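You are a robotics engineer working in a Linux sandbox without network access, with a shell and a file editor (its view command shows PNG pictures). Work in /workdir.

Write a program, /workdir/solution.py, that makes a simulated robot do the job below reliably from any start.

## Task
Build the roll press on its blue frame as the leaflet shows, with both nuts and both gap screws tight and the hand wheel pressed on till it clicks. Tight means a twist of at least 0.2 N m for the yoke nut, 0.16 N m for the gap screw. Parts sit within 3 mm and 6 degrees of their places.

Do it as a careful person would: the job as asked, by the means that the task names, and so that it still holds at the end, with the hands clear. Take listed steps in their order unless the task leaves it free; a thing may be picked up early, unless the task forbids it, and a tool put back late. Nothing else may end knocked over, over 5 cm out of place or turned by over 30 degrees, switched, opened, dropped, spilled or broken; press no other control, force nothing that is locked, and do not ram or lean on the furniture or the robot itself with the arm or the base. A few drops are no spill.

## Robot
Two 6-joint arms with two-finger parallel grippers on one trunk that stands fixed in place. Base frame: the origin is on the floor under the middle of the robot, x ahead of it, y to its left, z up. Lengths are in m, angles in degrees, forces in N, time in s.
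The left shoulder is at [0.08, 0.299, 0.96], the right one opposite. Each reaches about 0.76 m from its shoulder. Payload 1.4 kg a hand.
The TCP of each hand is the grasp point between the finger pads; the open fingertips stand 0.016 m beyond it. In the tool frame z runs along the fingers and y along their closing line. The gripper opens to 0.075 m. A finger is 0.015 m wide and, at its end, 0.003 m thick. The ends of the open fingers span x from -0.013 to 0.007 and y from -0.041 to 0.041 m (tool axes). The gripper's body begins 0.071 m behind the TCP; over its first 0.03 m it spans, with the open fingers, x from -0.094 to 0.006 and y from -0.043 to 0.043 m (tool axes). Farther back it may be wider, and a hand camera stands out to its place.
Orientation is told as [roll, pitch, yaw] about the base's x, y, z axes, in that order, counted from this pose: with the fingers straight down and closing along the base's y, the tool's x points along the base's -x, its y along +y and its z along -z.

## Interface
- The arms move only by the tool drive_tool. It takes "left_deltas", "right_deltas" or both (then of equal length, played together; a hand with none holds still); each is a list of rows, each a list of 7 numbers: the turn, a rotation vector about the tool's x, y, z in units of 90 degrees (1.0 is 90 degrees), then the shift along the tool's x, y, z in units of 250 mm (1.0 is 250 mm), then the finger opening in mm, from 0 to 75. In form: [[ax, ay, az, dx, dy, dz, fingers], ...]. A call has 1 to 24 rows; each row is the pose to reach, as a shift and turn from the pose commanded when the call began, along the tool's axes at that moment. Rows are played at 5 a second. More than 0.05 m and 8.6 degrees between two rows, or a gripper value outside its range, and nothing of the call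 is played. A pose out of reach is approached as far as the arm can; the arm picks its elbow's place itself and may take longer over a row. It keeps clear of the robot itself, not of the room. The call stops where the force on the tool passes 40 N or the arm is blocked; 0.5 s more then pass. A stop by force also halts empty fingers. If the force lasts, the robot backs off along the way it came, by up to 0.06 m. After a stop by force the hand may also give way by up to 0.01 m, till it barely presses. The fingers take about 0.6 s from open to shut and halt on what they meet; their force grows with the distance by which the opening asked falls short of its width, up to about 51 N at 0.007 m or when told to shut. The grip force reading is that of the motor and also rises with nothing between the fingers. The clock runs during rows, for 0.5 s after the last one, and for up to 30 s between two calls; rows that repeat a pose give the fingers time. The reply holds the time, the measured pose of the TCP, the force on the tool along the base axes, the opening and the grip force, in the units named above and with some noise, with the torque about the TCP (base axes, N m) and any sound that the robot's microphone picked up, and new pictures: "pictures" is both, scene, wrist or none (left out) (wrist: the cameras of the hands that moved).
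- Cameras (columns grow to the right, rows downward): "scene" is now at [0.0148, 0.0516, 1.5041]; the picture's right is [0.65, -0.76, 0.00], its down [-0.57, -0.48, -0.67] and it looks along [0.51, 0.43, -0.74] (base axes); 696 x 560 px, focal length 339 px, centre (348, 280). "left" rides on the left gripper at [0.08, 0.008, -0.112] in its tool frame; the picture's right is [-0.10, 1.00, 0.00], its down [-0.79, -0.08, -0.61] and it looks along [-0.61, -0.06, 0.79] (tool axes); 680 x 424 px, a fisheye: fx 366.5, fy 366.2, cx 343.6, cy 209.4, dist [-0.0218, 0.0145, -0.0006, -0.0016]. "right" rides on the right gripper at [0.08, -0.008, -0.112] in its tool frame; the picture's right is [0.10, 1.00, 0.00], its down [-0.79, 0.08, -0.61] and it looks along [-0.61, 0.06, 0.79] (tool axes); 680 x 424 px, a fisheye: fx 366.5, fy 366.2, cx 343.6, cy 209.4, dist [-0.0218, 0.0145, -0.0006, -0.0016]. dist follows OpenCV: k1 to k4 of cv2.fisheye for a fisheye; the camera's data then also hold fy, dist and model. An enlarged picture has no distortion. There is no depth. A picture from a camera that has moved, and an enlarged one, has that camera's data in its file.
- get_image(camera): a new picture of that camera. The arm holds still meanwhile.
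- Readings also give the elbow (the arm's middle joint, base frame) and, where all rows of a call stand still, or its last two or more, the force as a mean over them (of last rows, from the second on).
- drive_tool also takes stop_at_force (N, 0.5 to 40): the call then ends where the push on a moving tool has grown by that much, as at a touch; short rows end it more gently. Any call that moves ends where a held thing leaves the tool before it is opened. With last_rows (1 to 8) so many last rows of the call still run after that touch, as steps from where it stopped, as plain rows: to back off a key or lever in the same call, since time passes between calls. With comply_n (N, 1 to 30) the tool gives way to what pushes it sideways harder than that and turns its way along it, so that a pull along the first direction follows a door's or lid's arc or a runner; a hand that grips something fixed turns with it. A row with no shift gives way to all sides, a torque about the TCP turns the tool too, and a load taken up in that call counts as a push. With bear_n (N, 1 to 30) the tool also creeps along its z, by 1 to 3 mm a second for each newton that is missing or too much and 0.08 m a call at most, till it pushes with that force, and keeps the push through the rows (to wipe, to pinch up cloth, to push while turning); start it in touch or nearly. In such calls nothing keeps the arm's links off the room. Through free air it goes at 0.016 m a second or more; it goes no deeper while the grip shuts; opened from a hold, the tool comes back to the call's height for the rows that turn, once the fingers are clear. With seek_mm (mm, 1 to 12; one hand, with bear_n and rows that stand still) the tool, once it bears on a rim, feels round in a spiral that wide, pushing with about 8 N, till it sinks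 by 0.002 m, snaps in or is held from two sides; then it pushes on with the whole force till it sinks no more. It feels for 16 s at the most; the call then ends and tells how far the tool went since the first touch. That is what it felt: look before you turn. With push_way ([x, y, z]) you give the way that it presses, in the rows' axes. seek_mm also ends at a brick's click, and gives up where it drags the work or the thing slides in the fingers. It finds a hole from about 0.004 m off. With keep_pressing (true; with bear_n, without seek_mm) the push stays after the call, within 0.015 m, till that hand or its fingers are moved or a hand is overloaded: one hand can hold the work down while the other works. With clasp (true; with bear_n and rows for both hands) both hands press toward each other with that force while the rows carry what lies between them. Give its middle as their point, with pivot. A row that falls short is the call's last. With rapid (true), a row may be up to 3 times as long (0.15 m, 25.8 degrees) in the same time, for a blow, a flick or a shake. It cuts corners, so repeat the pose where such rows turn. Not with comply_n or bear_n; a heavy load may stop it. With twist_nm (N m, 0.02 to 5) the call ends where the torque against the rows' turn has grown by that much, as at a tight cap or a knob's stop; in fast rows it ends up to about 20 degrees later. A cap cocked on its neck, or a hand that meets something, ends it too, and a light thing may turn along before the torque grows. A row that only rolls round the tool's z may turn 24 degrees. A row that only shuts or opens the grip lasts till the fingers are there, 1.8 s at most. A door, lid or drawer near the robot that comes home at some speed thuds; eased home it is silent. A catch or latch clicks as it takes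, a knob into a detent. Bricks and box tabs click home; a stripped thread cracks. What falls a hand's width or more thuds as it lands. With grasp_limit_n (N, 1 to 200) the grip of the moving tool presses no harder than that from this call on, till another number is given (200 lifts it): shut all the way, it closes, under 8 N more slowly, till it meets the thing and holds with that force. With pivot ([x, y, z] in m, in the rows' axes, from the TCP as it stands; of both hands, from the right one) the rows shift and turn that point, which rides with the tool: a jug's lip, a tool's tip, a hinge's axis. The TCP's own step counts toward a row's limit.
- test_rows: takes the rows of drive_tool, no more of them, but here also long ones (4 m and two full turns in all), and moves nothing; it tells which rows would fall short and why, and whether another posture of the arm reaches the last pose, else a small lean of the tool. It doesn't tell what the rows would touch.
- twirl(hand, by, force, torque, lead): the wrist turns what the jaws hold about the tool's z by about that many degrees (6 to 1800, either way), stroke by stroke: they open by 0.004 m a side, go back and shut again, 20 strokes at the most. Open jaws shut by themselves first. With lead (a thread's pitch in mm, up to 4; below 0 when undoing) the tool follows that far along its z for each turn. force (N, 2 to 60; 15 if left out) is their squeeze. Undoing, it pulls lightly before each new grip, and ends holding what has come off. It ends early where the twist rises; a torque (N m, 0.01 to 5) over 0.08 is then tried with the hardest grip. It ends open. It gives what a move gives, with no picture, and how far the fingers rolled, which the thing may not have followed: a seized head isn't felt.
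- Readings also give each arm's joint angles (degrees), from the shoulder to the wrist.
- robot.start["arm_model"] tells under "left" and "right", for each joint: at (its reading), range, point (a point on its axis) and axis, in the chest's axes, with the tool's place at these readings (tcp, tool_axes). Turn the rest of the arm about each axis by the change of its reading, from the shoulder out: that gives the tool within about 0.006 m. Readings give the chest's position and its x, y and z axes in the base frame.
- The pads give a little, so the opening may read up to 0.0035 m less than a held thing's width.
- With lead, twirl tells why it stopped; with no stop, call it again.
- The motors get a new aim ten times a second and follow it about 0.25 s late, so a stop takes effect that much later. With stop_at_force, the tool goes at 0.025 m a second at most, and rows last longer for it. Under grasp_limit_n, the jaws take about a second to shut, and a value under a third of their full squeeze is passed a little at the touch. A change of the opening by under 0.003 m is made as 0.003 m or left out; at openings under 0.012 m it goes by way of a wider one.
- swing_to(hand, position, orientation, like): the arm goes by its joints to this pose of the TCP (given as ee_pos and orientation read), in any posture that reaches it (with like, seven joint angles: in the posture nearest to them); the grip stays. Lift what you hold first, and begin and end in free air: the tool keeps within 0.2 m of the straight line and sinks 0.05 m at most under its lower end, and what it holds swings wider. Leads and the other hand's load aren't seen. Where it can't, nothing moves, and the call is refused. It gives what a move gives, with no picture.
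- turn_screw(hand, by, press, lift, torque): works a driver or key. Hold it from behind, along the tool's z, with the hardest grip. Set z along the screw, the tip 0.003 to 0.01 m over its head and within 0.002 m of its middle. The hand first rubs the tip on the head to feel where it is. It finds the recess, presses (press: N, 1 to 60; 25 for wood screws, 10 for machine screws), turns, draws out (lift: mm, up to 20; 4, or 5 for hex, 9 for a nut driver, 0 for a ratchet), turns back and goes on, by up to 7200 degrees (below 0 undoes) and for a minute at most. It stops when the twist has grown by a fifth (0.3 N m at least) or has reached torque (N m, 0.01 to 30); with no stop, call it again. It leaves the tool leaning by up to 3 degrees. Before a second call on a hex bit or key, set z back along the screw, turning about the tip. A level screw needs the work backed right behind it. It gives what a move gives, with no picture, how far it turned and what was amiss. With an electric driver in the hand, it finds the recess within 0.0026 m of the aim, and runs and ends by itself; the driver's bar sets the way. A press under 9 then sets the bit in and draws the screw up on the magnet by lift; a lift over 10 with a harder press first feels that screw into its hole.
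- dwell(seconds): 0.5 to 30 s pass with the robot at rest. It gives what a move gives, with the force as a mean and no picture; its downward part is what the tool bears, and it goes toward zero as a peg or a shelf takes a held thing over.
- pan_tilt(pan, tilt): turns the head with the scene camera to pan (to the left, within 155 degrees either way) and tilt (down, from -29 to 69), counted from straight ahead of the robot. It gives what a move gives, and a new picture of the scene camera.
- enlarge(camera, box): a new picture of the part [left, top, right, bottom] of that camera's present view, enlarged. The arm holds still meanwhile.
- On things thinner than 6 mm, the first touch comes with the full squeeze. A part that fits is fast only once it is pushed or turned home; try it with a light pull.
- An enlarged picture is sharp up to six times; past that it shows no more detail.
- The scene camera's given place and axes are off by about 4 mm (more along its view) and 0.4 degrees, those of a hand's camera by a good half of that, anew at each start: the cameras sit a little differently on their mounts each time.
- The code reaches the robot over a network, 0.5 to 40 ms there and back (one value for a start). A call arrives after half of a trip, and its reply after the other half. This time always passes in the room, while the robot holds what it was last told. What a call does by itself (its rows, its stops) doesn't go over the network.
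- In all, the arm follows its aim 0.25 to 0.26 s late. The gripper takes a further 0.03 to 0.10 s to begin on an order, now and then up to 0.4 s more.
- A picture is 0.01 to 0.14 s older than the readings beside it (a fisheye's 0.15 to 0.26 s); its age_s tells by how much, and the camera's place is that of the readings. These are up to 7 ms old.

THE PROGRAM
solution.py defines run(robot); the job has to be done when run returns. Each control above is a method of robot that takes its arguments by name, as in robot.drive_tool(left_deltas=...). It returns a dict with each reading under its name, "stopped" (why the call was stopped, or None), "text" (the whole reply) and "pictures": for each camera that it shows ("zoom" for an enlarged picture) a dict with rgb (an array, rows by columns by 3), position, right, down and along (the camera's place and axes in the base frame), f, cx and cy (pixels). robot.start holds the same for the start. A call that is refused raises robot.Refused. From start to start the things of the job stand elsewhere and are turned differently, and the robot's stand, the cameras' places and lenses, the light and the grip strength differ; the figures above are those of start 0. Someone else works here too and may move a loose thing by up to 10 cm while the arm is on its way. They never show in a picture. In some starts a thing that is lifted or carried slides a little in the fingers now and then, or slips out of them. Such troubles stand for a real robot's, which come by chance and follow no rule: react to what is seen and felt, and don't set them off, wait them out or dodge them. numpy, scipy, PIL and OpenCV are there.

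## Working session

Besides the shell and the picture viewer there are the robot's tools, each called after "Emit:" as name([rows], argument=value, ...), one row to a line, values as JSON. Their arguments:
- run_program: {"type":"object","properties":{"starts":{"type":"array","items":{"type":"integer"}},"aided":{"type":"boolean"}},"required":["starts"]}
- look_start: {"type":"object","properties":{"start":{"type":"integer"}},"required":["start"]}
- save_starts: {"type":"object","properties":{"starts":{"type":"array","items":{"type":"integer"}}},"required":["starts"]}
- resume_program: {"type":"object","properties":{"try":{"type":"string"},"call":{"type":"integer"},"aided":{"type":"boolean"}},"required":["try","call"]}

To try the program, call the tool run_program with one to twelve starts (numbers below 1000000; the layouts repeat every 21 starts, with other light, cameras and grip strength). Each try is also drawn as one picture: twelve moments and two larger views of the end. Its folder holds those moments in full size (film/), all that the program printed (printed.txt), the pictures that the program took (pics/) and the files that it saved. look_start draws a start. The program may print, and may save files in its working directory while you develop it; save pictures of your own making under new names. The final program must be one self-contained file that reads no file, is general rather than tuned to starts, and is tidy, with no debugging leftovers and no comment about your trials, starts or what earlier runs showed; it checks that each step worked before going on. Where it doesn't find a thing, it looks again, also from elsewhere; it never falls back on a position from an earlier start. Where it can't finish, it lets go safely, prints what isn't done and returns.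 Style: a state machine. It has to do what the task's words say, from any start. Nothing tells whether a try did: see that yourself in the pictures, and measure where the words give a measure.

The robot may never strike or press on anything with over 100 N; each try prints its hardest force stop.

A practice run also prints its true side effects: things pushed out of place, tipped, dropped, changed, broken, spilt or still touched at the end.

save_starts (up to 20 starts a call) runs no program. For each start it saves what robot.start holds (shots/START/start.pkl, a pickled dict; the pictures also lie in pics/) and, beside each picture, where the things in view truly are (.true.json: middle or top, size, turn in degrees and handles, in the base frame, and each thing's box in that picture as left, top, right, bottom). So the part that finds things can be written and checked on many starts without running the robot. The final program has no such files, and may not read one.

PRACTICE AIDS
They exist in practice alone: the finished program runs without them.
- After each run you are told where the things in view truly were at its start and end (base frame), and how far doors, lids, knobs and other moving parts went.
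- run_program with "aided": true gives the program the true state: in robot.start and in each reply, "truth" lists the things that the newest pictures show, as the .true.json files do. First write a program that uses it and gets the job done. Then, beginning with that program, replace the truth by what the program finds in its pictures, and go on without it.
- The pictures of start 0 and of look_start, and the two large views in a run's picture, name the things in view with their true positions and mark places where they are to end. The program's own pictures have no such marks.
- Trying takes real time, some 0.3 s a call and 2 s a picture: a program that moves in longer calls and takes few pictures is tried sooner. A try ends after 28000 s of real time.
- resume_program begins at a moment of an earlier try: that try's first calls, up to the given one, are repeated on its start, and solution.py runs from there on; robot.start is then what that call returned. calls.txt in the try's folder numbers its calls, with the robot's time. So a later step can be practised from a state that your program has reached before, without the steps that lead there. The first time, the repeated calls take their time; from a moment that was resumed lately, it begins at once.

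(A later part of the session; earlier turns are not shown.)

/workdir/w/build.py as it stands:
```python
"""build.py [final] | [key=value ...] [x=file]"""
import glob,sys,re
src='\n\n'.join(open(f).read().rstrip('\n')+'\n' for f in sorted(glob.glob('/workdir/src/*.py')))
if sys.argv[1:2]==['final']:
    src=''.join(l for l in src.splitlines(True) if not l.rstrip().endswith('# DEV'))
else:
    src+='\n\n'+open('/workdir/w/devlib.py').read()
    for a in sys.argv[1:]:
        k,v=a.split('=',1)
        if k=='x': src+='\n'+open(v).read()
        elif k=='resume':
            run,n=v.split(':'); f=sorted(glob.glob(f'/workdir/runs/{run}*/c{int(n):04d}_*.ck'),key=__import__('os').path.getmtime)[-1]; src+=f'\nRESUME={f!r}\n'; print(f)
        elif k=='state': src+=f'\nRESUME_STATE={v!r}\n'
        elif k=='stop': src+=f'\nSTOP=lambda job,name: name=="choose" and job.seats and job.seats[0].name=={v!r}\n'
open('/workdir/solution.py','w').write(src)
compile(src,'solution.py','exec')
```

```bash
cd /workdir; ls runs | tail -8; cat runs/057*/notes.txt | cut -c1-220 | tail -60; cat w/t81.py
```

```text
050_start223
051_start234
052_start223
053_start234
054_start234
055_start234
056_start234
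057_start234
[1266 2532s]   locate 0.46 [ 0.66 -1.01 -0.62 -0.12  0.02 -0.03] chi 1.3
[1268 2536s]   settled 2 3.01 [ -5.46  -4.96 -17.38  -0.62   2.17   0.23]
[1271 2538s]   locate 0.45 [ 4.65  1.14 -0.49 -0.02 -0.04  0.01] chi 3.2
[1272 2542s] STOPPED drive_tool stopped in row 8 (right hand): the arm was blocked (hand on something outside); the commanded pose is now the measured one
[1276 2545s]   locate 0.44 [-2.07 -1.35  0.34 -0.09 -0.06 -0.02] chi 1.5
[1277 2545s] LINED [ 3.97  2.95  9.54  0.33 -1.99  0.43] (array([ 6. ,  0.3, 10.3]), -90.0, 1) [72.41 33.39 24.58]
[1278 2548s] SWEPT -2.8 [-1.9 -0.4 13.4 -0.4 -0.7  0.5] (array([-1. , -2.7, 13.3]), -89.0, 3) q [71.8 33.1 27. ] aim [75.2 30.4 31.1] [-3. -1. -0.] False
[1279 2550s] SWEPT 0.0 [10.1  7.5 28.4  1.1 -3.1  0.5] (array([-3. , -2.7, 11.3]), -89.0, 3) q [73.1 28.4 27.5] aim [77.7 25.6 33.7] [-6. -4.  5.] False
[1280 2551s] STOPPED drive_tool stopped in row 4 (right hand): the arm was blocked (hand on something outside); the commanded pose is now the measured one
[1280 2551s] SWEPT 2.25 [-6.7 -3.2 -1.5 -1.3  0.8  0.5] (array([-2. , -2.7, 11.3]), -89.0, 2) q [72.6 34.1 26.9] aim [74.9 25.3 30.9] [-1. -0.  1.] True
[1284 2554s]   locate 0.4 [ 2.05 -0.68 -0.12 -0.05 -0.06  0.04] chi 0.8
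[1284 2554s] SEEN [-1.22  2.75  5.46 -0.16 -0.74  0.51]
[1288 2561s]   settled 2 3.66 [ 1.97 -1.31  4.44 -0.27 -0.61 -0.39]
[1290 2562s]   locate 0.49 [ 1.58 -1.11  0.64 -0.03 -0.02 -0.11] chi 0.6
[1294 2567s]   settled 2 2.18 [ 3.05  0.4   4.38 -0.03  0.36  0.04]
[1295 2567s]   locate 0.49 [-1.53 -2.08 -0.14 -0.05 -0.07 -0.  ] chi 2.6
[1297 2571s]   settled 2 5.05 [ 1.43 -2.67  2.3  -0.21  0.12 -0.22]
[1299 2572s]   locate 0.49 [-0.06 -1.09 -0.19 -0.04  0.02 -0.04] chi 0.8
[1302 2577s]   settled 2 1.58 [-6.24 -4.57 -5.8   0.18  1.37  0.13]
[1304 2578s]   locate 0.49 [ 2.93  0.83  0.69 -0.05  0.   -0.01] chi 1.6
[1305 2578s] LINED [ 0.97  1.78 20.53 -0.1  -1.61 -0.09] (array([ 3. , -0.7, 21.3]), -90.0, 2) [70.55 34.3  26.23]
[1306 2581s] SWEPT -2.8 [-5.8 -1.8  7.1 -1.   0.   0.1] (array([-2. , -3.7, 11.3]), -90.0, 3) q [70.8 35.9 26.2] aim [73.4 33.2 29.5] [-1. -0.  1.] False
[1307 2583s] SWEPT 0.0 [-0.8  1.5  7.6 -0.9 -0.3  0. ] (array([-2. , -3.7, 11.3]), -90.0, 3) q [73.6 30.4 28.6] aim [75.5 29.4 31.6] [-2. -1. -0.] False
[1308 2584s] SWEPT 2.25 [ 7.6  6.7 21.4  0.5 -2.5 -0. ] (array([-2. , -3.7, 11.3]), -90.0, 2) q [72.5 30.9 26.6] aim [77.6 25.3 33.7] [-15.  -9.   7.] False
[1309 2586s] SWEPT 4.5 [ 0.2  1.5  7.6 -0.8 -0.7 -0.1] (array([-2. , -3.7, 11.3]), -90.0, 2) q [72.9 32.1 27.3] aim [74.6 24.8 31.7] [-14.  -9.   3.] False
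[1310 2587s] SWEPT 6.75 [ 2.1  2.4 10.2 -0.7 -1.  -0. ] (array([-2. , -3.7, 11.3]), -90.0, 2) q [73.3 30.9 27.7] aim [74.7 24.8 31.1] [-12.  -7.   2.] False
[1312 2588s]   locate 0.44 [ 6.13  3.    0.43 -0.03 -0.07 -0.08] chi 8.3
[1312 2588s] SEEN [-3.86 -0.52  9.82 -0.63 -0.96  0.  ]
[1317 2595s]   settled 2 4.6 [ 3.05 -1.3   6.12  0.2  -0.71 -0.54]
[1319 2596s]   locate 0.48 [ 0.89 -0.42  0.18 -0.   -0.03 -0.09] chi 0.2
[1322 2600s]   locate 0.49 [ 1.18 -1.62  0.24  0.   -0.03 -0.14] chi 0.8
[1325 2604s]   locate 0.49 [ 1.05 -0.83  0.   -0.02 -0.04 -0.11] chi 0.3
[1328 2608s]   locate 0.5 [ 0.33 -0.23 -0.05  0.01 -0.02 -0.09] chi 0.1
[1329 2608s] LINED [-5.89  0.24 10.31 -0.09  0.58  0.38] (array([-4. , -2.7, 11.3]), -90.0, 4) [70.98 34.77 27.27]
[1330 2612s] SWEPT -2.8 [-0.8  4.1  9.5  0.4 -0.2  0.5] (array([-1. , -1.7, 11.3]), -90.0, 3) q [72.5 32.4 27.2] aim [73.1 34.  29.2] [-2. -1. -1.] False
[1331 2613s] SWEPT 0.0 [-3.2  2.5  7.3 -0.   0.5  0.5] (array([-3. , -2.7, 11.3]), -90.0, 4) q [72.8 31.9 28.2] aim [75.1 30.3 31.3] [-2.  0.  2.] False
[1332 2615s] SWEPT 2.25 [ 1.2  5.3  7.7  0.3 -0.1  0.5] (array([-3. , -1.7, 11.3]), -89.0, 3) q [74.4 29.  28.9] aim [77.  26.5 33.2] [-3.  0.  0.] False
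[1333 2616s] STOPPED drive_tool stopped in row 4 (right hand): the arm was blocked; the commanded pose is now the measured one
[1333 2616s] SWEPT 4.5 [ 9.1  9.4 25.7  1.6 -2.9  0.2] (array([-2. , -1.7, 11.3]), -90.0, 3) q [71.4 32.4 25.4] aim [74.3 24.9 32. ] [-0.  0.  2.] True
[1337 2619s]   locate 0.39 [3.55 2.32 1.48 0.01 0.01 0.06] chi 4.3
[1337 2619s] SEEN [ 1.16  4.54 10.15  0.61 -1.4   0.27]
[1341 2626s]   settled 2 7.32 [ 0.95 -4.51  2.1  -0.95 -0.56 -0.78]
[1343 2626s]   locate 0.48 [ 0.75  0.68  0.44 -0.08  0.01 -0.01] chi 0.6
[1345 2630s]   settled 2 5.99 [ 1.91 -2.94  3.96 -0.63 -0.71 -1.13]
[1347 2631s]   locate 0.49 [ 0.57 -0.54 -0.79 -0.03 -0.01 -0.04] chi 0.3
[1349 2635s]   settled 2 6.84 [ 0.53 -4.43 -0.21 -0.95 -0.21 -1.01]
[1352 2637s]   locate 0.48 [ 0.8   0.19  0.39 -0.05 -0.01 -0.01] chi 0.2
[1354 2640s]   settled 2 6.83 [ 0.79 -4.25  2.84 -0.85 -0.49 -0.95]
[1356 2642s]   locate 0.48 [ 1.06  0.34 -0.27 -0.03 -0.01 -0.04] chi 0.3
[1357 2642s] LINED [-4.37  2.31 13.93  0.87  0.5   0.97] (array([-2. , -0.7, 15.3]), -89.0, 4) [71.81 32.6  28.09]
[1358 2645s] SWEPT -2.8 [-2.   2.4  6.6  0.8  0.2  0.8] (array([ 0. , -0.7, 10.3]), -89.0, 4) q [72.6 32.8 26.8] aim [74.2 31.8 30.3] [-1.  0.  0.] False
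[1359 2646s] SWEPT 0.0 [ 2.7  5.7  7.3  1.2 -0.4  0.9] (array([ 0. , -0.7, 10.3]), -89.0, 4) q [74.4 29.4 27.7] aim [76.5 27.6 32.6] [-4. -2.  1.] False
[1360 2648s] SWEPT 2.25 [ 5.   5.   9.1  1.3 -1.6  0.6] (array([ 1. , -0.7,  6.3]), -89.0, 3) q [72.  34.3 24.1] aim [78.4 23.9 34.4] [-22. -14.   9.] False
[1361 2648s] STOPPED drive_tool stopped in row 1 (right hand): the arm was blocked (hand on something outside); the commanded pose is now the measured one
[1361 2648s] SWEPT 4.5 [ -5.4  -0.9 -12.7  -0.5   1.3   0.6] (array([ 1. , -0.7,  6.3]), -89.0, 3) q [74.1 33.6 26.2] aim [79.  22.7 34.5] [ 1. -1.  1.] True
[1365 2651s]   locate 0.45 [ 2.26  0.34 -0.6  -0.02 -0.05  0.03] chi 0.7
[1365 2651s] SEEN [ 6.49  7.23  9.1   1.64 -2.1   0.58]
[1367 2658s] STOPPED drive_tool stopped in row 18 (right hand): the arm was blocked (hand on something outside); the commanded pose is now the measured one
[1371 2661s] held 0.56 39 [ 0.63 -0.94  0.37 -0.08 -0.68 -0.06]
[1372 2661s] TOP [ -2.78 -15.68  45.79  -5.2   -0.74   0.3 ] (array([ -3. , -17.7,  45.3]), -90.0, 6)
import pickle,numpy as np,sys
np.set_printoptions(precision=2,suppress=True,linewidth=190)
L=pickle.load(open(f'/workdir/runs/{sys.argv[1]}/log.pkl','rb'))
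a,b=int(sys.argv[2]),int(sys.argv[3]); D=np.degrees
f=lambda v:' '.join('%5.2f'%x if abs(x)>0.005 else '    .' for x in v)
for e in L:
    if a<=e['n']<=b and e['tag']=='follow':
        r=e['route']; print(e['n'],len(r),round(D(e['q'][2])),'w',f(D(r[-1]-r[0])[:5]),'|g',f(D(e['angles']-r[0])[:5]),'|wd %.1f'%D(e.get('wander',0)),'t2',f(D(e['trims'][:,1])),'t4',f(D(e['trims'][:,3])),'F',e['wrench'][:3].round().astype(int))
```

```bash
cd /workdir; cat > w/t97.py <<'E'
import pickle,numpy as np,sys
np.set_printoptions(precision=1,suppress=True,linewidth=190)
L=pickle.load(open(f'/workdir/runs/{sys.argv[1]}/log.pkl','rb'))
a,b=int(sys.argv[2]),int(sys.argv[3]); D=np.degrees
for e in L:
    if a<=e['n']<=b and e['tag'] in('wait','follow'):
        print(e['n'],e['tag'][:4],D(e['q']).round(2).tolist(),'F',e['wrench'][:3].round().astype(int), (e['drift'][:3]*1e3) if 'drift' in e else ('want',D(e['route'][-1][1:4])))
E
python3 w/t97.py 057_start234 1236 1340; sed -n 1280,1290p runs/057_start234/calls.txt | cut -c1-400
```

```text
1237 wait [31.67, 66.72, 35.66, 28.17, 111.53, 27.37] F [0 0 0] [-0.1 -0.  -0.2]
1240 wait [32.03, 67.86, 30.19, 32.02, 112.5, 25.71] F [-9 -6 -2] [ 4.  -0.9  1.3]
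1240 foll [32.03, 67.86, 30.19, 32.02, 112.5, 25.71] F [-9 -6 -2] ('want', array([70.5, 24.3, 33.5]))
1241 wait [32.03, 67.9, 30.14, 32.05, 112.5, 25.71] F [-9 -6 -3] [0.  0.  0.1]
1245 wait [32.0, 69.34, 32.32, 32.0, 112.29, 26.22] F [-17 -11  -2] [16.2 -2.6  7.6]
1245 foll [32.0, 69.34, 32.32, 32.0, 112.29, 26.22] F [-17 -11  -2] ('want', array([70.2, 24.9, 33.4]))
1246 wait [32.03, 69.74, 32.6, 32.19, 112.29, 26.21] F [ 4  3 -1] [ 6.2 -0.9  3. ]
1247 wait [32.02, 68.8, 32.3, 30.71, 112.27, 26.18] F [4 3 0] [-15.9   3.4  -5.8]
1248 wait [32.02, 68.72, 32.53, 30.53, 112.3, 26.21] F [4 3 2] [ 0.1 -0.   0.2]
1251 foll [31.81, 67.76, 30.66, 28.27, 112.36, 26.3] F [ 0  0 -2] ('want', array([70.7, 23.8, 33.6]))
1252 wait [31.79, 69.1, 29.41, 28.82, 112.31, 26.29] F [ 4  2 -1] [6.  0.1 4.8]
1253 wait [31.77, 68.79, 29.96, 28.34, 112.3, 26.29] F [ 4  2 -1] [-0.9  0.3 -0.2]
1257 wait [31.76, 74.19, 28.07, 29.66, 109.71, 28.58] F [ 2  2 -2] [ 0.1 -0.   0.1]
1257 foll [31.76, 74.19, 28.07, 29.66, 109.71, 28.58] F [ 2  2 -2] ('want', array([75.3, 24.7, 32.6]))
1258 foll [31.86, 73.33, 29.43, 29.51, 109.79, 28.48] F [ 4  3 -2] ('want', array([73.6, 28.1, 30.8]))
1259 foll [31.89, 72.58, 31.2, 29.01, 109.97, 28.29] F [ 4  3 -1] ('want', array([73. , 29.4, 30. ]))
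1260 wait [31.88, 72.55, 31.41, 28.59, 110.09, 28.3] F [4 3 0] [-0.5  0.1  0.7]
1262 foll [31.87, 72.36, 31.68, 28.5, 110.36, 27.93] F [3 3 0] ('want', array([72.1, 31.4, 28.8]))
1263 foll [31.85, 71.61, 32.06, 27.77, 110.0, 27.8] F [-3 -1 -6] ('want', array([71.9, 31.7, 28.7]))
1264 wait [31.88, 71.76, 32.0, 28.01, 109.69, 27.9] F [-3 -1 -6] [2.2 0.4 0.5]
1265 wait [31.88, 71.78, 31.92, 28.02, 109.71, 27.91] F [-3 -1 -6] [-0.4  0.1 -0. ]
1267 foll [32.11, 72.35, 30.73, 27.91, 111.29, 27.28] F [ 3  2 -1] ('want', array([71.8, 31.9, 28.6]))
1268 foll [32.15, 71.51, 29.6, 29.29, 111.56, 27.7] F [-2 -1 -1] ('want', array([72.4, 30.7, 29.4]))
1269 wait [32.12, 71.63, 28.89, 29.39, 111.54, 27.69] F [1 1 0] [-3.3  1.  -0.9]
1270 wait [32.12, 71.64, 28.9, 29.4, 111.58, 27.7] F [0 0 0] [ 0.1 -0.1  0.1]
1272 foll [31.99, 72.06, 33.48, 25.09, 111.19, 26.91] F [2 2 0] ('want', array([75.6, 24.6, 32.1]))
1273 wait [32.0, 73.8, 33.52, 26.32, 111.2, 26.93] F [ 4  3 -1] [21.1 -4.4  8.9]
1274 wait [32.0, 72.99, 33.38, 25.17, 111.2, 26.94] F [ 4  3 -1] [-12.9   3.2  -4.1]
1275 wait [31.98, 72.41, 33.39, 24.58, 111.18, 26.92] F [4 2 1] [-7.6  1.7 -2.8]
1281 wait [32.14, 74.32, 33.17, 28.26, 111.06, 26.97] F [ 4  2 -1] [14.3 -2.2  7.2]
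1282 wait [32.15, 73.34, 32.81, 26.95, 111.02, 27.0] F [4 3 0] [-16.4   4.1  -6. ]
1283 wait [32.15, 72.8, 32.99, 25.98, 111.01, 27.1] F [4 2 2] [-7.5  2.1 -2.1]
1286 foll [31.73, 71.87, 32.93, 28.01, 109.92, 27.72] F [ 1  3 -1] ('want', array([71.6, 32.6, 28.5]))
1287 foll [31.79, 71.62, 33.43, 27.94, 110.05, 27.71] F [ 1  2 -1] ('want', array([71.4, 32.9, 28.3]))
1288 foll [31.81, 71.63, 33.17, 28.17, 110.08, 27.8] F [ 3  2 -3] ('want', array([71.1, 33.4, 27.9]))
1289 wait [31.81, 71.64, 33.2, 28.09, 110.1, 27.81] F [ 3  2 -4] [-0.   0.   0.2]
1292 wait [31.93, 70.26, 36.31, 26.08, 110.92, 27.81] F [ 3  2 -1] [0.2 0.  0.1]
1292 foll [31.93, 70.26, 36.31, 26.08, 110.92, 27.81] F [ 3  2 -1] ('want', array([71.3, 33.2, 27.9]))
1294 wait [31.99, 69.01, 38.67, 24.56, 111.01, 27.74] F [-2 -1 -3] [ 0.1  0.2 -0.1]
1294 foll [31.99, 69.01, 38.67, 24.56, 111.01, 27.74] F [-2 -1 -3] ('want', array([69.8, 36.3, 25.9]))
1296 foll [32.0, 69.33, 37.92, 25.02, 111.03, 27.71] F [ 4  3 -3] ('want', array([68.6, 38.7, 24.8]))
1297 foll [32.0, 69.35, 37.48, 25.5, 110.67, 27.71] F [-3 -1 -6] ('want', array([69. , 37.9, 25.3]))
1298 wait [32.01, 69.36, 37.41, 25.52, 110.7, 27.69] F [-3 -1 -6] [-0.4  0.  -0.1]
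1301 wait [32.04, 70.03, 34.4, 26.47, 111.41, 27.37] F [ 0  0 -1] [ 0. -0. -0.]
1301 foll [32.04, 70.03, 34.4, 26.47, 111.41, 27.37] F [ 0  0 -1] ('want', array([69.4, 37.4, 25.5]))
1302 foll [32.1, 71.25, 32.49, 27.6, 111.69, 27.31] F [ 4  2 -1] ('want', array([70.6, 34.4, 27.7]))
1303 wait [32.08, 70.55, 34.3, 26.23, 111.72, 27.22] F [ 4  3 -1] [ 0.8 -0.4  0.8]
1311 wait [32.17, 73.23, 31.0, 27.64, 111.85, 27.2] F [-10  -6   3] [-0.1 -0.  -0. ]
1314 wait [31.7, 72.3, 32.12, 28.33, 109.82, 27.72] F [3 4 0] [-6.9  1.6 -2.6]
1314 foll [31.7, 72.3, 32.12, 28.33, 109.82, 27.72] F [3 4 0] ('want', array([70.6, 34.5, 27.5]))
1316 wait [31.8, 71.38, 33.87, 28.09, 109.89, 27.79] F [ 2  2 -2] [-0.5  0.1 -0.1]
1316 foll [31.8, 71.38, 33.87, 28.09, 109.89, 27.79] F [ 2  2 -2] ('want', array([71.7, 32.1, 29.1]))
1317 foll [31.94, 70.79, 35.11, 27.3, 110.31, 27.49] F [ 1  3 -2] ('want', array([70.9, 33.9, 28. ]))
1318 wait [31.93, 70.79, 35.1, 27.31, 110.28, 27.5] F [ 2  2 -2] [0.1 0.  0. ]
1320 foll [31.78, 70.51, 35.68, 26.78, 110.51, 27.99] F [4 5 0] ('want', array([70.5, 34.6, 27.5]))
1321 wait [31.79, 70.46, 35.8, 26.67, 110.52, 27.79] F [4 5 1] [ 0.1 -0.   0. ]
1323 foll [31.78, 70.92, 34.82, 27.32, 110.48, 27.58] F [ 2  4 -3] ('want', array([70.5, 34.5, 27.5]))
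1324 wait [31.78, 70.92, 34.82, 27.32, 110.43, 27.58] F [ 2  3 -3] [0.1 0.1 0. ]
1326 foll [31.78, 70.98, 34.77, 27.28, 110.42, 27.61] F [ 2  2 -1] ('want', array([70.7, 34.2, 27.6]))
1327 wait [31.79, 70.98, 34.77, 27.27, 110.42, 27.61] F [ 2  3 -2] [ 0.   0.1 -0. ]
1334 wait [32.09, 73.66, 31.4, 27.13, 110.96, 27.6] F [ 4  2 -1] [21.1 -4.2  9.6]
1335 wait [32.05, 72.89, 31.73, 26.33, 110.92, 27.57] F [ 4  3 -1] [-7.9  1.8 -3.3]
1336 wait [32.05, 72.86, 31.8, 26.3, 110.92, 27.57] F [ 4  3 -1] [ 0. -0. -0.]
1339 foll [31.53, 70.89, 34.38, 27.08, 109.39, 27.91] F [1 3 0] ('want', array([70.2, 35.2, 27.1]))
1340 foll [31.6, 70.55, 34.99, 27.03, 109.41, 27.79] F [ 2  2 -5] ('want', array([70.6, 34.4, 27.7]))
1280 2551.3 s drive_tool
1281 2552.4 s dwell
1282 2553.4 s dwell
1283 2554.4 s dwell
1284 2554.5 s get_image
1285 2556.5 s swing_to
1286 2558.5 s drive_tool
1287 2559.6 s drive_tool
1288 2560.7 s drive_tool
1289 2561.8 s dwell
1290 2561.8 s get_image
```

```bash
cd /workdir; head -24 runs/057_start234/notes.txt | cut -c1-200; sed -n 1236,1258p runs/057_start234/calls.txt | tr '\n' ';'; python3 - <<'E'
import pickle,numpy as np
L=pickle.load(open('/workdir/runs/057_start234/log.pkl','rb'))
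print({e['tag'] for e in L}); 
for e in L:
    if e['tag']=='follow': print(e.keys()); break
E
grep -n "def develop" -A60 w/build.py w/*.py | grep -v "^--" | head -5; ls w/dev*.py; grep -n "class Spy\|def trace\|def note" -r w/*.py src/*.py | head
```

```text
[1238 2498s]   locate 0.58 [-0.37  4.79  4.27 -0.01  0.03  0.19] chi 7.0
[1242 2504s] held 0.3 44 [-0.02 -0.16  0.15  0.08 -0.59 -0.14]
[1243 2504s] held 0.31 44 [-1.53 -0.38 -0.14  0.17 -0.84 -0.29]
[1245 2508s] STOPPED dwell stopped (right hand): the arm was blocked (hand on something outside); the commanded pose is now the measured one
[1249 2511s]   locate 0.45 [ 2.7   0.06  0.97 -0.02 -0.04 -0.04] chi 0.9
[1251 2515s] STOPPED drive_tool stopped in row 11 (right hand): the arm was blocked (hand on something outside); the commanded pose is now the measured one
[1254 2517s]   locate 0.66 [ 4.51  2.38  1.78  0.12 -0.02  0.04] chi 5.4
[1254 2517s] TOP [10.01 -0.35 62.25  0.61 -5.26 -0.01] (array([12. , -2.7, 62.3]), -90.0, 4)
[1259 2526s]   settled 2 4.63 [ 2.59 -1.6   5.13 -0.56 -0.45 -0.19]
[1261 2527s]   locate 0.5 [ 0.68 -1.78  0.29 -0.15 -0.06 -0.1 ] chi 1.5
[1263 2530s]   settled 2 6.12 [-0.95 -4.87 -2.04 -1.02  0.68 -0.59]
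[1266 2532s]   locate 0.46 [ 0.66 -1.01 -0.62 -0.12  0.02 -0.03] chi 1.3
[1268 2536s]   settled 2 3.01 [ -5.46  -4.96 -17.38  -0.62   2.17   0.23]
[1271 2538s]   locate 0.45 [ 4.65  1.14 -0.49 -0.02 -0.04  0.01] chi 3.2
[1272 2542s] STOPPED drive_tool stopped in row 8 (right hand): the arm was blocked (hand on something outside); the commanded pose is now the measured one
[1276 2545s]   locate 0.44 [-2.07 -1.35  0.34 -0.09 -0.06 -0.02] chi 1.5
[1277 2545s] LINED [ 3.97  2.95  9.54  0.33 -1.99  0.43] (array([ 6. ,  0.3, 10.3]), -90.0, 1) [72.41 33.39 24.58]
[1278 2548s] SWEPT -2.8 [-1.9 -0.4 13.4 -0.4 -0.7  0.5] (array([-1. , -2.7, 13.3]), -89.0, 3) q [71.8 33.1 27. ] aim [75.2 30.4 31.1] [-3. -1. -0.] False
[1279 2550s] SWEPT 0.0 [10.1  7.5 28.4  1.1 -3.1  0.5] (array([-3. , -2.7, 11.3]), -89.0, 3) q [73.1 28.4 27.5] aim [77.7 25.6 33.7] [-6. -4.  5.] False
[1280 2551s] STOPPED drive_tool stopped in row 4 (right hand): the arm was blocked (hand on something outside); the commanded pose is now the measured one
[1280 2551s] SWEPT 2.25 [-6.7 -3.2 -1.5 -1.3  0.8  0.5] (array([-2. , -2.7, 11.3]), -89.0, 2) q [72.6 34.1 26.9] aim [74.9 25.3 30.9] [-1. -0.  1.] True
[1284 2554s]   locate 0.4 [ 2.05 -0.68 -0.12 -0.05 -0.06  0.04] chi 0.8
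[1284 2554s] SEEN [-1.22  2.75  5.46 -0.16 -0.74  0.51]
[1288 2561s]   settled 2 3.66 [ 1.97 -1.31  4.44 -0.27 -0.61 -0.39]
1236 2496.6 s drive_tool;1237 2497.6 s dwell;1238 2497.6 s get_image;1239 2501.4 s drive_tool;1240 2502.5 s dwell;1241 2503.5 s dwell;1242 2503.5 s enlarge;1243 2503.9 s enlarge;1244 2506.8 s drive_tool;1245 2507.9 s dwell;1246 2508.9 s dwell;1247 2509.9 s dwell;1248 2510.9 s dwell;1249 2511.0 s get_image;1250 2512.8 s swing_to;1251 2515.3 s drive_tool;1252 2516.3 s dwell;1253 2517.4 s dwell;1254 2517.4 s get_image;1255 2519.1 s swing_to;1256 2522.3 s drive_tool;1257 2523.3 s dwell;1258 2524.4 s drive_tool;{'wait', 'locate', 'settled', 'follow'}
dict_keys(['tag', 'n', 'hand', 'q', 'angles', 'state', 'wrench', 'weight', 'width', 'route', 'ways', 'push', 'trims'])
w/devlib.py:86:def develop(robot):
w/devlib.py-87-    DEV["robot"] = Counting(robot)
w/devlib.py-88-    try:
w/devlib.py-89-        if RESUME and robot.start["t"] > 0:
w/devlib.py-90-            job, name, DEV["n"] = Loader(open(RESUME, "rb")).load()
w/dev.py
w/devlib.py
w/devlib_v1.py
w/dev.py:3:def note(*a): print(*[round(float(x), 3) if isinstance(x, (float, np.floating)) else x for x in a])
w/devlib.py:6:def note(*a):
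w/devlib.py:9:def trace(tag, arm, **k):
w/devlib_v1.py:6:def note(*a):
w/devlib_v1.py:9:def trace(tag, arm, **k):
w/p1.py:3:def trace(*a,**k): pass
w/xlib.py:5:    def note(s,tag,r,**k):
src/f_arm.py:114:    def note(self, reply, way=()):
```

```bash
cd /workdir; for s in 228 229; do echo == $s; awk '/plan rear feed/{f=1} f' runs/045_start$s/notes.txt | grep -v "locate\|settled" | cut -c1-150 | head -48; done; grep -n "TABLE" -A14 src/e_parts.py | sed -n 1,60p
```

```text
== 228
[944 2094s] plan rear feed table rear  (8.4, [('r', 215)], 20) [ 0.77 -0.02 -0.64] [ 0.77  0.   -0.64] 4.286
[944 2094s] == pick rear feed table
[948 2102s] part feed table 0.8 [-0.18 -1.18 -0.1   0.14  0.25  0.34]
[952 2106s] part feed table 0.68 [-0.32  2.43 -0.07  0.07 -0.04 -0.53]
[955 2110s] width 52.8 54.0
[956 2112s] == carry rear feed table
[961 2120s] held 0.89 71 [ 0.86 -0.42 -0.   -0.48  0.32  0.22]
[963 2123s] == insert rear feed table
[978 2138s] dive [ 2.44 -0.82 18.2   0.04 -0.36 -0.25] -8.597 [-3.74 -1.89 -0.44]
[997 2158s]   poor frame 0.289
[998 2158s] dive [-0.44 -1.76  7.03  0.1   0.49  0.42] 2.573 [0.58 0.55 0.24]
[1027 2189s] dive [ 8.04  4.31 25.76  1.7  -1.65  0.8 ] -16.14 [-1.06 -0.73 -0.2 ]
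[1039 2202s]   poor frame 0.284
[1057 2220s] dive [-0.01  0.67 12.76  1.27  0.51  0.14] -3.155 [-0.66 -0.39 -0.34]
[1061 2225s] held 0.08 6 [-0.34  0.59 -0.12  0.06  0.13  0.04]
[1062 2225s] held 0.46 65 [ 15.4    1.16   7.53   0.25 -22.8   -0.53]
[1062 2225s] revised [ -1.37   1.21  -1.08  -0.07 -22.9   -0.28] None
[1062 2225s] TROUBLE the rear feed table has slid in the fingers
[1062 2225s] == recover rear feed table
[1062 2225s] == put_back rear feed table
[1063 2227s] == carry rear feed table
[1066 2234s] == lay_down rear feed table
[1068 2235s] held 0.38 66 [-0.58 -0.77  6.5   0.    2.42 -0.03]
[1074 2245s] == choose rear feed table
[1074 2245s] plan rear feed table rear  (8.6, [('r', 216)], 21) [ 0.78 -0.03 -0.63] [ 0.78  0.   -0.63] 7.5
[1074 2245s] == pick rear feed table
[1078 2250s] part feed table 0.83 [12.03  0.19 -0.12  0.02  0.34  0.08]
[1082 2255s] part feed table 0.68 [ 0.26  0.05 -0.07  0.07 -0.03 -0.17]
[1084 2258s] width 52.8 54.0
[1085 2260s] == carry rear feed table
[1088 2267s]   poor frame 0.278
[1090 2267s] held 0.65 78 [ 0.29  0.06  0.29 -0.07 -1.36  0.  ]
[1095 2274s] == insert rear feed table
[1098 2277s]   poor frame 0.069
[1107 2286s] dive [-0.07  0.25  9.73 -0.01 -0.23  0.32] -0.128 [ 1.17  0.84 -0.09]
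[1111 2290s]   poor frame 0.282
[1121 2300s] dive [ 0.19  0.48  8.81  0.21 -0.48  0.12] 0.79 [0.07 0.28 0.11]
[1132 2311s]   poor frame 0.299
[1133 2311s] dive [ 1.41 -0.48  9.73 -0.19 -0.82  0.63] -0.131 [-2.25 -1.37  0.14]
[1136 2315s]   poor frame 0.299
[1145 2324s] dive [-1.44  0.24  9.24  0.42 -0.11  0.  ] 0.359 [ 0.48  0.02 -0.64]
[1149 2329s] held 0.62 33 [-0.11 -0.38  2.77  0.15  0.34  0.04]
[1160 2340s] dive [ 0.02  1.03 11.04 -0.39  0.02  0.08] -1.443 [-1.67 -1.4  -0.86]
[1169 2350s]   poor frame 0.168
[1170 2350s] dive [ 1.51  0.28 13.41 -0.72 -0.34  0.02] -3.807 [-3.25 -2.33 -0.63]
[1177 2357s] dive [ 4.08  0.53 13.05 -0.63 -0.95 -0.28] -3.447 [-2.33 -1.92 -0.62]
[1181 2362s] held 0.63 28 [-0.07 -0.44  0.29 -0.56  0.04 -0.07]
[1191 2372s]   poor frame 0.165
== 229
[1104 2193s] plan rear feed table rear  (8.2, [('r', 215)], 14) [ 0.68  0.36 -0.64] [ 0.77  0.   -0.64] 4.286
[1104 2193s] == pick rear feed table
[1108 2200s] part feed table 0.85 [ 1.3   0.08 -0.07 -0.23 -0.18  0.66]
[1113 2206s] part feed table 0.66 [-0.51 -1.87  0.03 -0.09 -0.18  0.1 ]
[1117 2211s] width 52.8 54.0
[1118 2213s] == carry rear feed table
[1124 2221s] held 0.73 106 [-1.49 -0.12 -0.13 -0.34  0.    0.13]
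[1127 2225s] == insert rear feed table
[1187 2290s] dive [-1.3   0.07 11.52  0.41 -0.26 -0.01] -1.918 [-3.1  -2.28 -0.67]
[1241 2348s] dive [-1.68 -0.24  7.97  0.63 -1.75  0.92] 1.635 [1.59 0.9  1.07]
[1244 2351s]   poor frame 0.287
[1296 2408s] dive [ 1.49  0.49 14.35  0.98 -3.61  0.66] -4.706 [-3.13 -2.03 -0.67]
[1346 2462s] dive [ 1.28  0.72  7.74  0.57 -3.62  0.16] 1.901 [ 0.44 -0.34 -0.3 ]
[1350 2467s] held 0.52 47 [ 0.46  0.11 -0.18  0.26 -0.78  0.07]
[1400 2519s] dive [ 8.61  4.34 20.52  0.98 -2.08 -0.64] -10.902 [-0.35 -0.59 -0.22]
[1455 2579s] dive [ 9.01  3.41 29.68  1.36 -3.83  0.02] -20.032 [-3.93 -2.25 -0.27]
[1500 2627s] dive [ 3.32 -0.39  5.78 -0.65 -1.26  0.17] 3.829 [-0.68 -0.19 -0.88]
[1500 2627s] == lower rear feed table
[1500 2627s] lowered [ 3.32 -0.39  5.78 -0.65 -1.26  0.17] 4.286 [-0.68 -0.19 -0.88]
[1500 2627s] == release rear feed table
[1504 2632s] SHORT right hand out of reach, approached as far as the arm can: row 1 (row 1: the arm is stretched; short by 0.011 m and 1.0 degrees)
[1506 2634s] == inspect rear feed table
[1508 2635s]   poor frame 0.276
[1509 2635s] check rear feed table 0.0 0 [0. 0. 0. 0. 0. 0.] 0.0 0.0
[1513 2646s] check rear feed table 0.7 48 [-0.   -0.3   2.89  0.39 -0.01  0.05] 0.18 0.25
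[1518 2656s] check rear feed table 0.1 0 [ 0.    0.    9.03  0.   -0.    0.  ] 0.0 0.1
[1518 2656s] == choose rear feed table
[1518 2656s] plan rear feed table rear  (8.4, [('r', 215)], 37) [ 0.66 -0.39 -0.64] [ 0.77  0.   -0.64] 4.286
[1518 2656s] == pick rear feed table
[1522 2665s] part feed table 0.73 [ 0.46 -1.76 -0.04  0.12  0.04  0.35]
[1527 2670s] part feed table 0.75 [-0.2   0.91 -0.14  0.16 -0.03 -0.29]
[1531 2676s] width 52.8 54.0
[1532 2678s] == carry rear feed table
[1537 2685s] held 0.58 74 [-0.88 -0.49  0.37 -0.39  0.15 -0.08]
[1540 2689s] == insert rear feed table
[1626 2782s] TROUBLE the rear feed table cannot be lined up
[1626 2782s] == recover rear feed table
[1626 2782s] == put_back rear feed table
[1627 2784s] == carry rear feed table
[1630 2792s] == lay_down rear feed table
[1632 2792s] held 0.28 49 [ 0.54 -0.57  2.94  0.16 -1.84  0.22]
[1633 2792s] held 0.47 82 [2.56 0.17 6.98 0.28 0.92 0.19]
[1638 2802s] == choose rear feed table
[1638 2802s] plan rear feed table rear  (6.7, [('l', 212)], 28) [ 0.73  0.   -0.68] [ 0.73  0.   -0.68] 0.0
[1638 2802s] == pick rear feed table
[1646 2821s] part feed table 0.81 [-1.59 -1.78  0.04 -0.04 -0.3   0.29]
[1649 2824s] part feed table 0.77 [-1.6  -1.04 -0.02  0.   -0.27 -0.08]
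[1654 2830s] width 52.8 54.0
118:TABLE = Kind("feed table", table_shape(), 0.5, table_grips(), [EZ, -EZ, (1, 0, 0.392), (0, 1, 0.252)], 0.4, [EZ])
119-WHEEL = Kind("hand wheel", wheel_shape(), 0.5, pinches(90, 60.8, (0, 10, 0), [(0, 7, 0, 0), (0, 16, 0, 1)], 10, pad=(-3, 4)),
120-             [EY, -EY, EZ, (0, -1, 0.98)], 0.45, (), EY, 14, (CRADLE, 36))
121:KINDS = [HALF, DOUBLE, LOWER_ROLL, UPPER_ROLL, YOKE, NUT, SCREW, TABLE, WHEEL]
122-ROLLS, THREADED = (LOWER_ROLL, UPPER_ROLL), (NUT, SCREW)
```

```bash
cd /workdir; for s in 222 224 225 226 234 235 260; do echo == $s; awk '/plan rear feed/{f=1} /plan front feed/{f=0} f' runs/045_start$s/notes.txt | grep "plan\|dive\|lowered\|check\|held\|TROUB" | cut -c1-130 | tail -7; done; cat w/t88.py
```

```text
== 222
[968 2102s] held 0.81 132 [-2.58  0.28 -0.88  0.19  1.23 -0.06]
[974 2111s] plan rear feed table rear  (7.6, [('l', 214)], 23) [ 0.75  0.   -0.66] [ 0.75  0.   -0.66] 3.214
[992 2146s] held 0.7 66 [-0.29  2.02  0.28  0.16  0.17  0.23]
[1003 2158s] dive [-1.25  1.02  4.01  0.51  0.79  0.31] 5.593 [-3.16  1.86 -0.7 ]
[1003 2158s] lowered [-1.25  1.02  4.01  0.51  0.79  0.31] 3.214 [-3.16  1.86 -0.7 ]
[1009 2166s] check rear feed table 0.0 0 [0. 0. 0. 0. 0. 0.] 0.0 0.0
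[1013 2177s] check rear feed table 0.92 59 [-0.03 -0.   -0.08 -0.21 -0.05  0.28] 0.85 0.23
== 224
[952 2041s] TROUBLE a part slipped out of the fingers
[963 2050s] plan rear feed table rear  (7.4, [('l', 213)], 24) [ 0.74  0.03 -0.67] [ 0.74  0.   -0.67] 2.143
[977 2076s] held 0.63 89 [ 0.11 -0.28 -0.19 -0.   -0.48  0.22]
[1027 2130s] dive [-0.55  0.72  3.23 -0.7  -0.96 -0.04] 6.376 [-1.96  1.37 -0.89]
[1027 2130s] lowered [-0.55  0.72  3.23 -0.7  -0.96 -0.04] 2.143 [-1.96  1.37 -0.89]
[1033 2138s] check rear feed table 0.0 0 [0. 0. 0. 0. 0. 0.] 0.0 0.0
[1037 2149s] check rear feed table 0.92 59 [-0.05 -0.14 -0.19  0.35 -0.08 -0.17] 0.85 0.2
== 225
[987 2047s] plan rear feed table rear  (8.9, [('r', 216)], 14) [ 0.65 -0.42 -0.63] [ 0.78  0.   -0.63] 7.5
[1003 2071s] held 0.89 67 [ 0.21 -0.08  0.19  0.04  0.05  0.44]
[1019 2088s] dive [-0.36  0.51  4.53  0.07  0.62  0.4 ] 5.073 [0.38 0.48 0.09]
[1019 2088s] lowered [-0.36  0.51  4.53  0.07  0.62  0.4 ] 7.5 [0.38 0.48 0.09]
[1025 2096s] check rear feed table 0.0 0 [0. 0. 0. 0. 0. 0.] 0.0 0.0
[1029 2106s] check rear feed table 0.92 59 [-0.04 -0.09 -0.2  -0.12 -0.07  0.3 ] 0.85 0.21
== 226
[1026 2210s] plan rear feed table rear  (6.3, [('l', 211)], 27) [ 0.72  0.   -0.69] [ 0.72  0.   -0.69] 0.0
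[1046 2246s] held 0.79 68 [-0.07 -0.31 -0.12  0.27 -0.33 -0.12]
[1092 2296s] dive [ 1.92 -0.66  9.31  1.01 -0.    0.47] 0.297 [ 2.63 -1.78  2.41]
[1146 2355s] dive [-2.77  1.25  6.51 -0.14 -2.98 -0.09] 3.117 [ 0.21 -0.49 -0.38]
[1147 2357s] lowered [ 4.66 -3.21  0.51 -0.95 -0.97  0.31] 0.0 [ 0.1  0.9 -2.5]
[1153 2364s] check rear feed table 0.0 0 [0. 0. 0. 0. 0. 0.] 0.0 0.0
[1157 2375s] check rear feed table 0.92 59 [ 0.   -0.04  0.2   0.17 -0.05 -0.13] 0.86 0.23
== 234
[1585 2875s] held 0.69 121 [-7.3   2.99 -1.45  0.08  3.93  0.39]
[1592 2885s] plan rear feed table rear  (6.7, [('l', 212)], 34) [ 0.73  0.   -0.68] [ 0.73  0.   -0.68] 0.0
[1612 2921s] held 0.6 87 [ 1.16  0.01  0.03  0.35 -0.93 -0.68]
[1643 2954s] dive [ 0.3   0.12  0.2  -0.25 -0.59 -0.31] 9.401 [ 0.41 -0.15 -0.38]
[1643 2954s] lowered [ 0.3   0.12  0.2  -0.25 -0.59 -0.31] 0.0 [ 0.41 -0.15 -0.38]
[1649 2962s] check rear feed table 0.0 0 [0. 0. 0. 0. 0. 0.] 0.0 0.0
[1653 2972s] check rear feed table 0.92 59 [-0.02  0.12  0.07 -0.05 -0.04 -0.04] 0.85 0.22
== 235
[1009 2176s] plan rear feed table rear  (9.1, [('r', 216)], 14) [ 0.77  0.12 -0.63] [ 0.78  0.   -0.63] 7.5
[1023 2197s] held 0.86 72 [ 0.51 -0.01  0.17  0.1  -0.07  0.22]
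[1035 2209s] dive [-0.72  0.42  6.04  0.56  0.65  0.13] 3.563 [-1.45 -0.26  0.86]
[1035 2209s] lowered [-0.72  0.42  6.04  0.56  0.65  0.13] 7.5 [-1.45 -0.26  0.86]
[1042 2218s] check rear feed table 0.0 0 [0. 0. 0. 0. 0. 0.] 0.0 0.0
[1046 2228s] check rear feed table 0.9 60 [-0.29 -0.29  0.77  0.23 -0.26  0.17] 0.84 0.25
== 260
[909 1737s] STOPPED drive_tool stopped in row 20 (left hand): the held thing left the tool; the commanded pose is now the measured
[909 1737s] TROUBLE a part slipped out of the fingers
[920 1748s] plan rear feed table rear  (0.7, [('l', 20)], 12) [ 0.  0. -1.] [ 0.  0. -1.] 0.0
[937 1778s] held 0.55 75 [ 4.95  0.25  0.6  -0.01 -2.25  0.26]
[948 1790s] dive [ 1.16  0.34  1.23  0.66  0.46 -0.16] 8.372 [-0.14  0.18 -0.9 ]
[948 1790s] lowered [ 1.16  0.34  1.23  0.66  0.46 -0.16] 0.0 [-0.14  0.18 -0.9 ]
[954 1797s] check rear feed table 0.91 51 [-0.2   0.01 -0.21 -0.12 -0.22 -0.07] 0.78 0.2
exec(open('/workdir/w/dev.py').read())
def fshape(inner,outer,h=37.5):
    s=Shape(1.5)
    for i in (-1,1):
        for line,n2 in ((inner,np.array([-1.0,0,1])),(outer,np.array([-1.0,0,1]))):
            pts=np.array([(x,i*(h+y),z) for x,y,z in line],float)
            for a,b in zip(pts,pts[1:]):
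                t=unit(b-a); view=unit(np.array([80,0,-112])-a); side=unit(np.cross(t,view))
                out=side*np.sign(side[1]*i)*(1 if line is outer else -1) if abs(side[1])>0.3 else side*np.sign(side[2])
                s.edge(a,b,unit(out+view),unit(out-view),0,'steel',FREE)
    s.box((-90,-89),(0,1),(-100,-99),'black',edges=False)
    return s.done()
def pics():
    for d in sorted(glob.glob('/workdir/shots/*/start.pkl'),key=lambda f:int(f.split('/')[-2])):
        st=pickle.load(open(d,'rb'))
        for hand in SIDE:
            v=View(st['pictures'][hand]); v.T=inv(read_pose(st,hand))@v.told
            yield d.split('/')[-2],hand,v,st[hand+'_grip_width']
LENSD=np.diag(DOUBTS[LENS]**2)
def fitf(shape,v,search=7*MM):
    info=np.linalg.inv(carried_over(inv(v.T),LENSD))
    return search_pose(shape,np.eye(4),info,v,[],search)
if __name__=='__main__' and len(sys.argv)>1:
    inner=[(-5,0,16),(-20,0.4,0),(-45,1.5,-25)]; outer=[(6.8,3,16),(6.8,7.5,0),(6.8,19.5,-38)]
    sh=fshape(inner,outer); ims=[]
    for n,hand,v,w in list(pics())[:6]:
        f=fitf(sh,v); print(n,hand,w,round(f.share,2),pose_step(np.eye(4),f.T)/UNITS,v.T[:3,3]/MM)
        im=draw(v,[(sh,f.T)],scale=2.4)[int(130*2.4):,int(150*2.4):int(530*2.4)][::-1,::-1]; ims.append((255*(im/255)**.7).astype(np.uint8))
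    cv2.imwrite('/workdir/w/m1.png',np.vstack([np.hstack(ims[:2]),np.hstack(ims[2:4])]))
```

```bash
cd /workdir; cat w/k.py | head -30; ls runs/045_start229 | head -20; ls runs/045_start229/*15[01]* 2>/dev/null; grep -i "feed table" runs/045_start229/printed.txt | tail -3 | cut -c1-300; sed -n 1,60p w/devlib.py
```

```text
"""k.py cols scale RUN:n,n ...  -> draws kept fits (prior in red, fit in green)"""
exec(open('/workdir/w/dev.py').read())
cols,scale=int(sys.argv[1]),float(sys.argv[2]); ims=[]; names=[]
for a in sys.argv[3:]:
    run,ns=a.split(':')
    for n in ns.split(','):
        for f in sorted(glob.glob(f'/workdir/runs/{run}/k{int(n):04d}_*.pkl')):
            shape,T,info,v,bl,search,fit=loadkept(f)
            im=(255*(v.rgb/255)**.8).astype(np.uint8)[:,:,::-1].copy()
            for P,col in ((T,(0,0,255)),(fit.T,(0,255,0))):
                for q in seen_edges(shape,P,v,bl)[1]: cv2.circle(im,(int(q[0]*16),int(q[1]*16)),14,col,-1,cv2.LINE_AA,4)
            im=cv2.resize(im[::-1,::-1] if v.told[2,3]<1.4 else im,None,fx=scale*600/im.shape[0],fy=scale*600/im.shape[0],interpolation=cv2.INTER_AREA)
            cv2.putText(im,f"{run[-3:]} {os.path.basename(f)[1:-4]} {fit.share:.2f}",(3,14),0,.5,(0,255,255),1); ims.append(im)
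h=max(i.shape[0] for i in ims); w=max(i.shape[1] for i in ims)
ims=[cv2.copyMakeBorder(i,0,h-i.shape[0],0,w-i.shape[1],0) for i in ims]; ims+=[ims[0]*0]*(-len(ims)%cols)
cv2.imwrite('/workdir/w/m1.png',np.vstack([np.hstack(ims[i:i+cols]) for i in range(0,len(ims),cols)]))
c0000_begin.ck
c0004_survey.ck
c0014_calibrate.ck
c0051_choose.ck
c0051_pick.ck
c0067_carry.ck
c0075_insert.ck
c0084_lower.ck
c0085_release.ck
c0087_inspect.ck
c0089_choose.ck
c0089_complete.ck
c0089_pick.ck
c0106_carry.ck
c0114_insert.ck
c0140_lower.ck
c0141_release.ck
c0143_inspect.ck
c0145_choose.ck
c0145_complete.ck
runs/045_start229/c1500_lower.ck
runs/045_start229/c1500_release.ck
runs/045_start229/c1506_inspect.ck
runs/045_start229/c1518_choose.ck
runs/045_start229/c1518_pick.ck
runs/045_start229/k1500_frame.pkl
runs/045_start229/k1508_frame.pkl
runs/045_start229/k1509_feedtable.pkl
runs/045_start229/k1509_frame.pkl
runs/045_start229/k1513_feedtable.pkl
runs/045_start229/k1518_feedtable.pkl
runs/045_start229/k1518_frame.pkl
Stopped: no arm can bring the rear feed table to its place. Not done: rear feed table, front feed table, hand wheel.
# ---------------------------------------------------------------- development only
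import glob, io, os, pickle, time, traceback
UNITS = np.array([MM] * 3 + [DEG] * 3)
np.set_printoptions(precision=2, suppress=True, linewidth=200)
DEV = dict(n=0, pic=0, log=[], t=0.0, robot=None, stop=None)
def note(*a):
    with open("notes.txt", "a") as f:
        print(f"[{DEV['n']} {DEV['t']:.0f}s]", *[round(float(x), 3) if isinstance(x, (float, np.floating)) else x for x in a], file=f)
def trace(tag, arm, **k):
    DEV["log"].append(dict(tag=tag, n=DEV["n"], hand=arm.hand, q=arm.q.copy(), angles=arm.angles(), state=arm.state.copy(), wrench=np.r_[arm.force, arm.torque], weight=arm.weight, width=arm.width, **k))
    if tag == "settled": note("  settled", k["tries"], round(k["size"], 2), k["miss"] / UNITS)
    if tag == "locate": note("  locate", round(k["share"], 2), k["step"] / UNITS, "chi", round(k["chi"], 1))
def replay(shape, T, info, view, blockers, search, fit):
    if DEV.get("kept") == (DEV["n"], id(shape)): return
    DEV["kept"] = (DEV["n"], id(shape))
    name = [k.name for k in KINDS if k.shape is shape] + ["frame" if shape in (FRAME, YOKED, PRESS) else "other"]
    v = view.at(view.T); v.rgb = cv2.imencode(".jpg", view.rgb, [cv2.IMWRITE_JPEG_QUALITY, 96, cv2.IMWRITE_JPEG_SAMPLING_FACTOR, cv2.IMWRITE_JPEG_SAMPLING_FACTOR_444])[1]; v.cache = {}
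    with open(f"k{DEV['n']:04d}_{name[0].replace(' ', '')}.pkl", "wb") as f: Saver(f).dump((shape, T, info, v, blockers, search, fit))
def _names():
    d = {id(v): ("g", k) for k, v in globals().items() if isinstance(v, (type, Shape)) and getattr(v, "__module__", __name__) == __name__}
    for i, k in enumerate(KINDS):
        d[id(k)] = ("K", i); d[id(k.shape)] = ("S", i)
        d.update({id(g): ("G", (i, j)) for j, g in enumerate(k.grips)})
    d[id(DEV["robot"])] = ("r", 0); d.pop(id(None), None)
    return d
class Old: pass
VERBOSE = False
OLD_KINDS = {"lower half": HALF, "upper half": HALF, "double": DOUBLE, "lower roll": LOWER_ROLL, "upper roll": UPPER_ROLL, "yoke": YOKE, "nut": NUT, "screw": SCREW, "table": TABLE, "wheel": WHEEL}
OLD_SHAPES = {k: v.shape for k, v in OLD_KINDS.items()}
OLD_STANDS = {"lower roll": RACK, "upper roll": RACK, "screw": SCREW_BLOCK, "wheel": CRADLE}
def converted(job):
    """An old checkpoint at a choose state, in the new classes."""
    if job.bench is not None and not hasattr(job.bench, "fixtures"): job.bench.fixtures = [(LEAFLET, pose((0.22, 0, 0))), (CHEST, job.bench.base)]
    fresh = {s.name: s for s in press_seats()}
    for s in job.seats:
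        if s.name in fresh: s.__dict__.update(fresh[s.name].__dict__)
    if not job.seats or not isinstance(job.seats[0].kind, str): return job
    seats = press_seats(); done = len(seats) - len(job.seats)
    bench = Bench(job.bench.base); bench.stands = job.bench.stands
    bench.top += [T[:2, 3] for _, T in bench.stands] + [np.array([-0.2, -0.1]), np.array([-0.2, 0.1])] * (done > 0)
    bench.press += [(s.kind.shape, s.T) for s in seats[:done]]
    for p in job.bench.parts:
        over = turned(np.eye(4), HALF.shape.middle, np.pi * EY) if p.kind == "upper half" else np.eye(4)
        bench.add(Part(OLD_KINDS[p.kind], p.T @ over, OLD_STANDS.get(p.kind)))
    job.bench, job.seats, job.hands = bench, seats[done:], job.arms
    job.height = job.winding = None
    for a in job.arms: a.load = None
    return job
class Saver(pickle.Pickler):
    def persistent_id(s, o):
        if not hasattr(s, "names"): s.names = _names()
        if isinstance(o, dict) and "pictures" in o and "text" in o: return ("v", {k: v for k, v in o.items() if k != "pictures"})
        if isinstance(o, Shape) and hasattr(o, "key"): return ("h", o.key)
        return s.names.get(id(o))
class Loader(pickle.Unpickler):
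    def persistent_load(s, p):
        return {"g": lambda k: globals().get(k, Old), "s": OLD_SHAPES.get, "t": OLD_STANDS.get, "K": lambda i: KINDS[i], "S": lambda i: KINDS[i].shape, "G": lambda k: KINDS[k[0]].grips[k[1]], "r": lambda k: DEV["robot"], "v": lambda k: k, "h": lambda k: gripper_shape(*k)}[p[0]](p[1])
_gripper_shape = gripper_shape
def gripper_shape(*k):
    s = _gripper_shape(*k); s.key = k; return s
```

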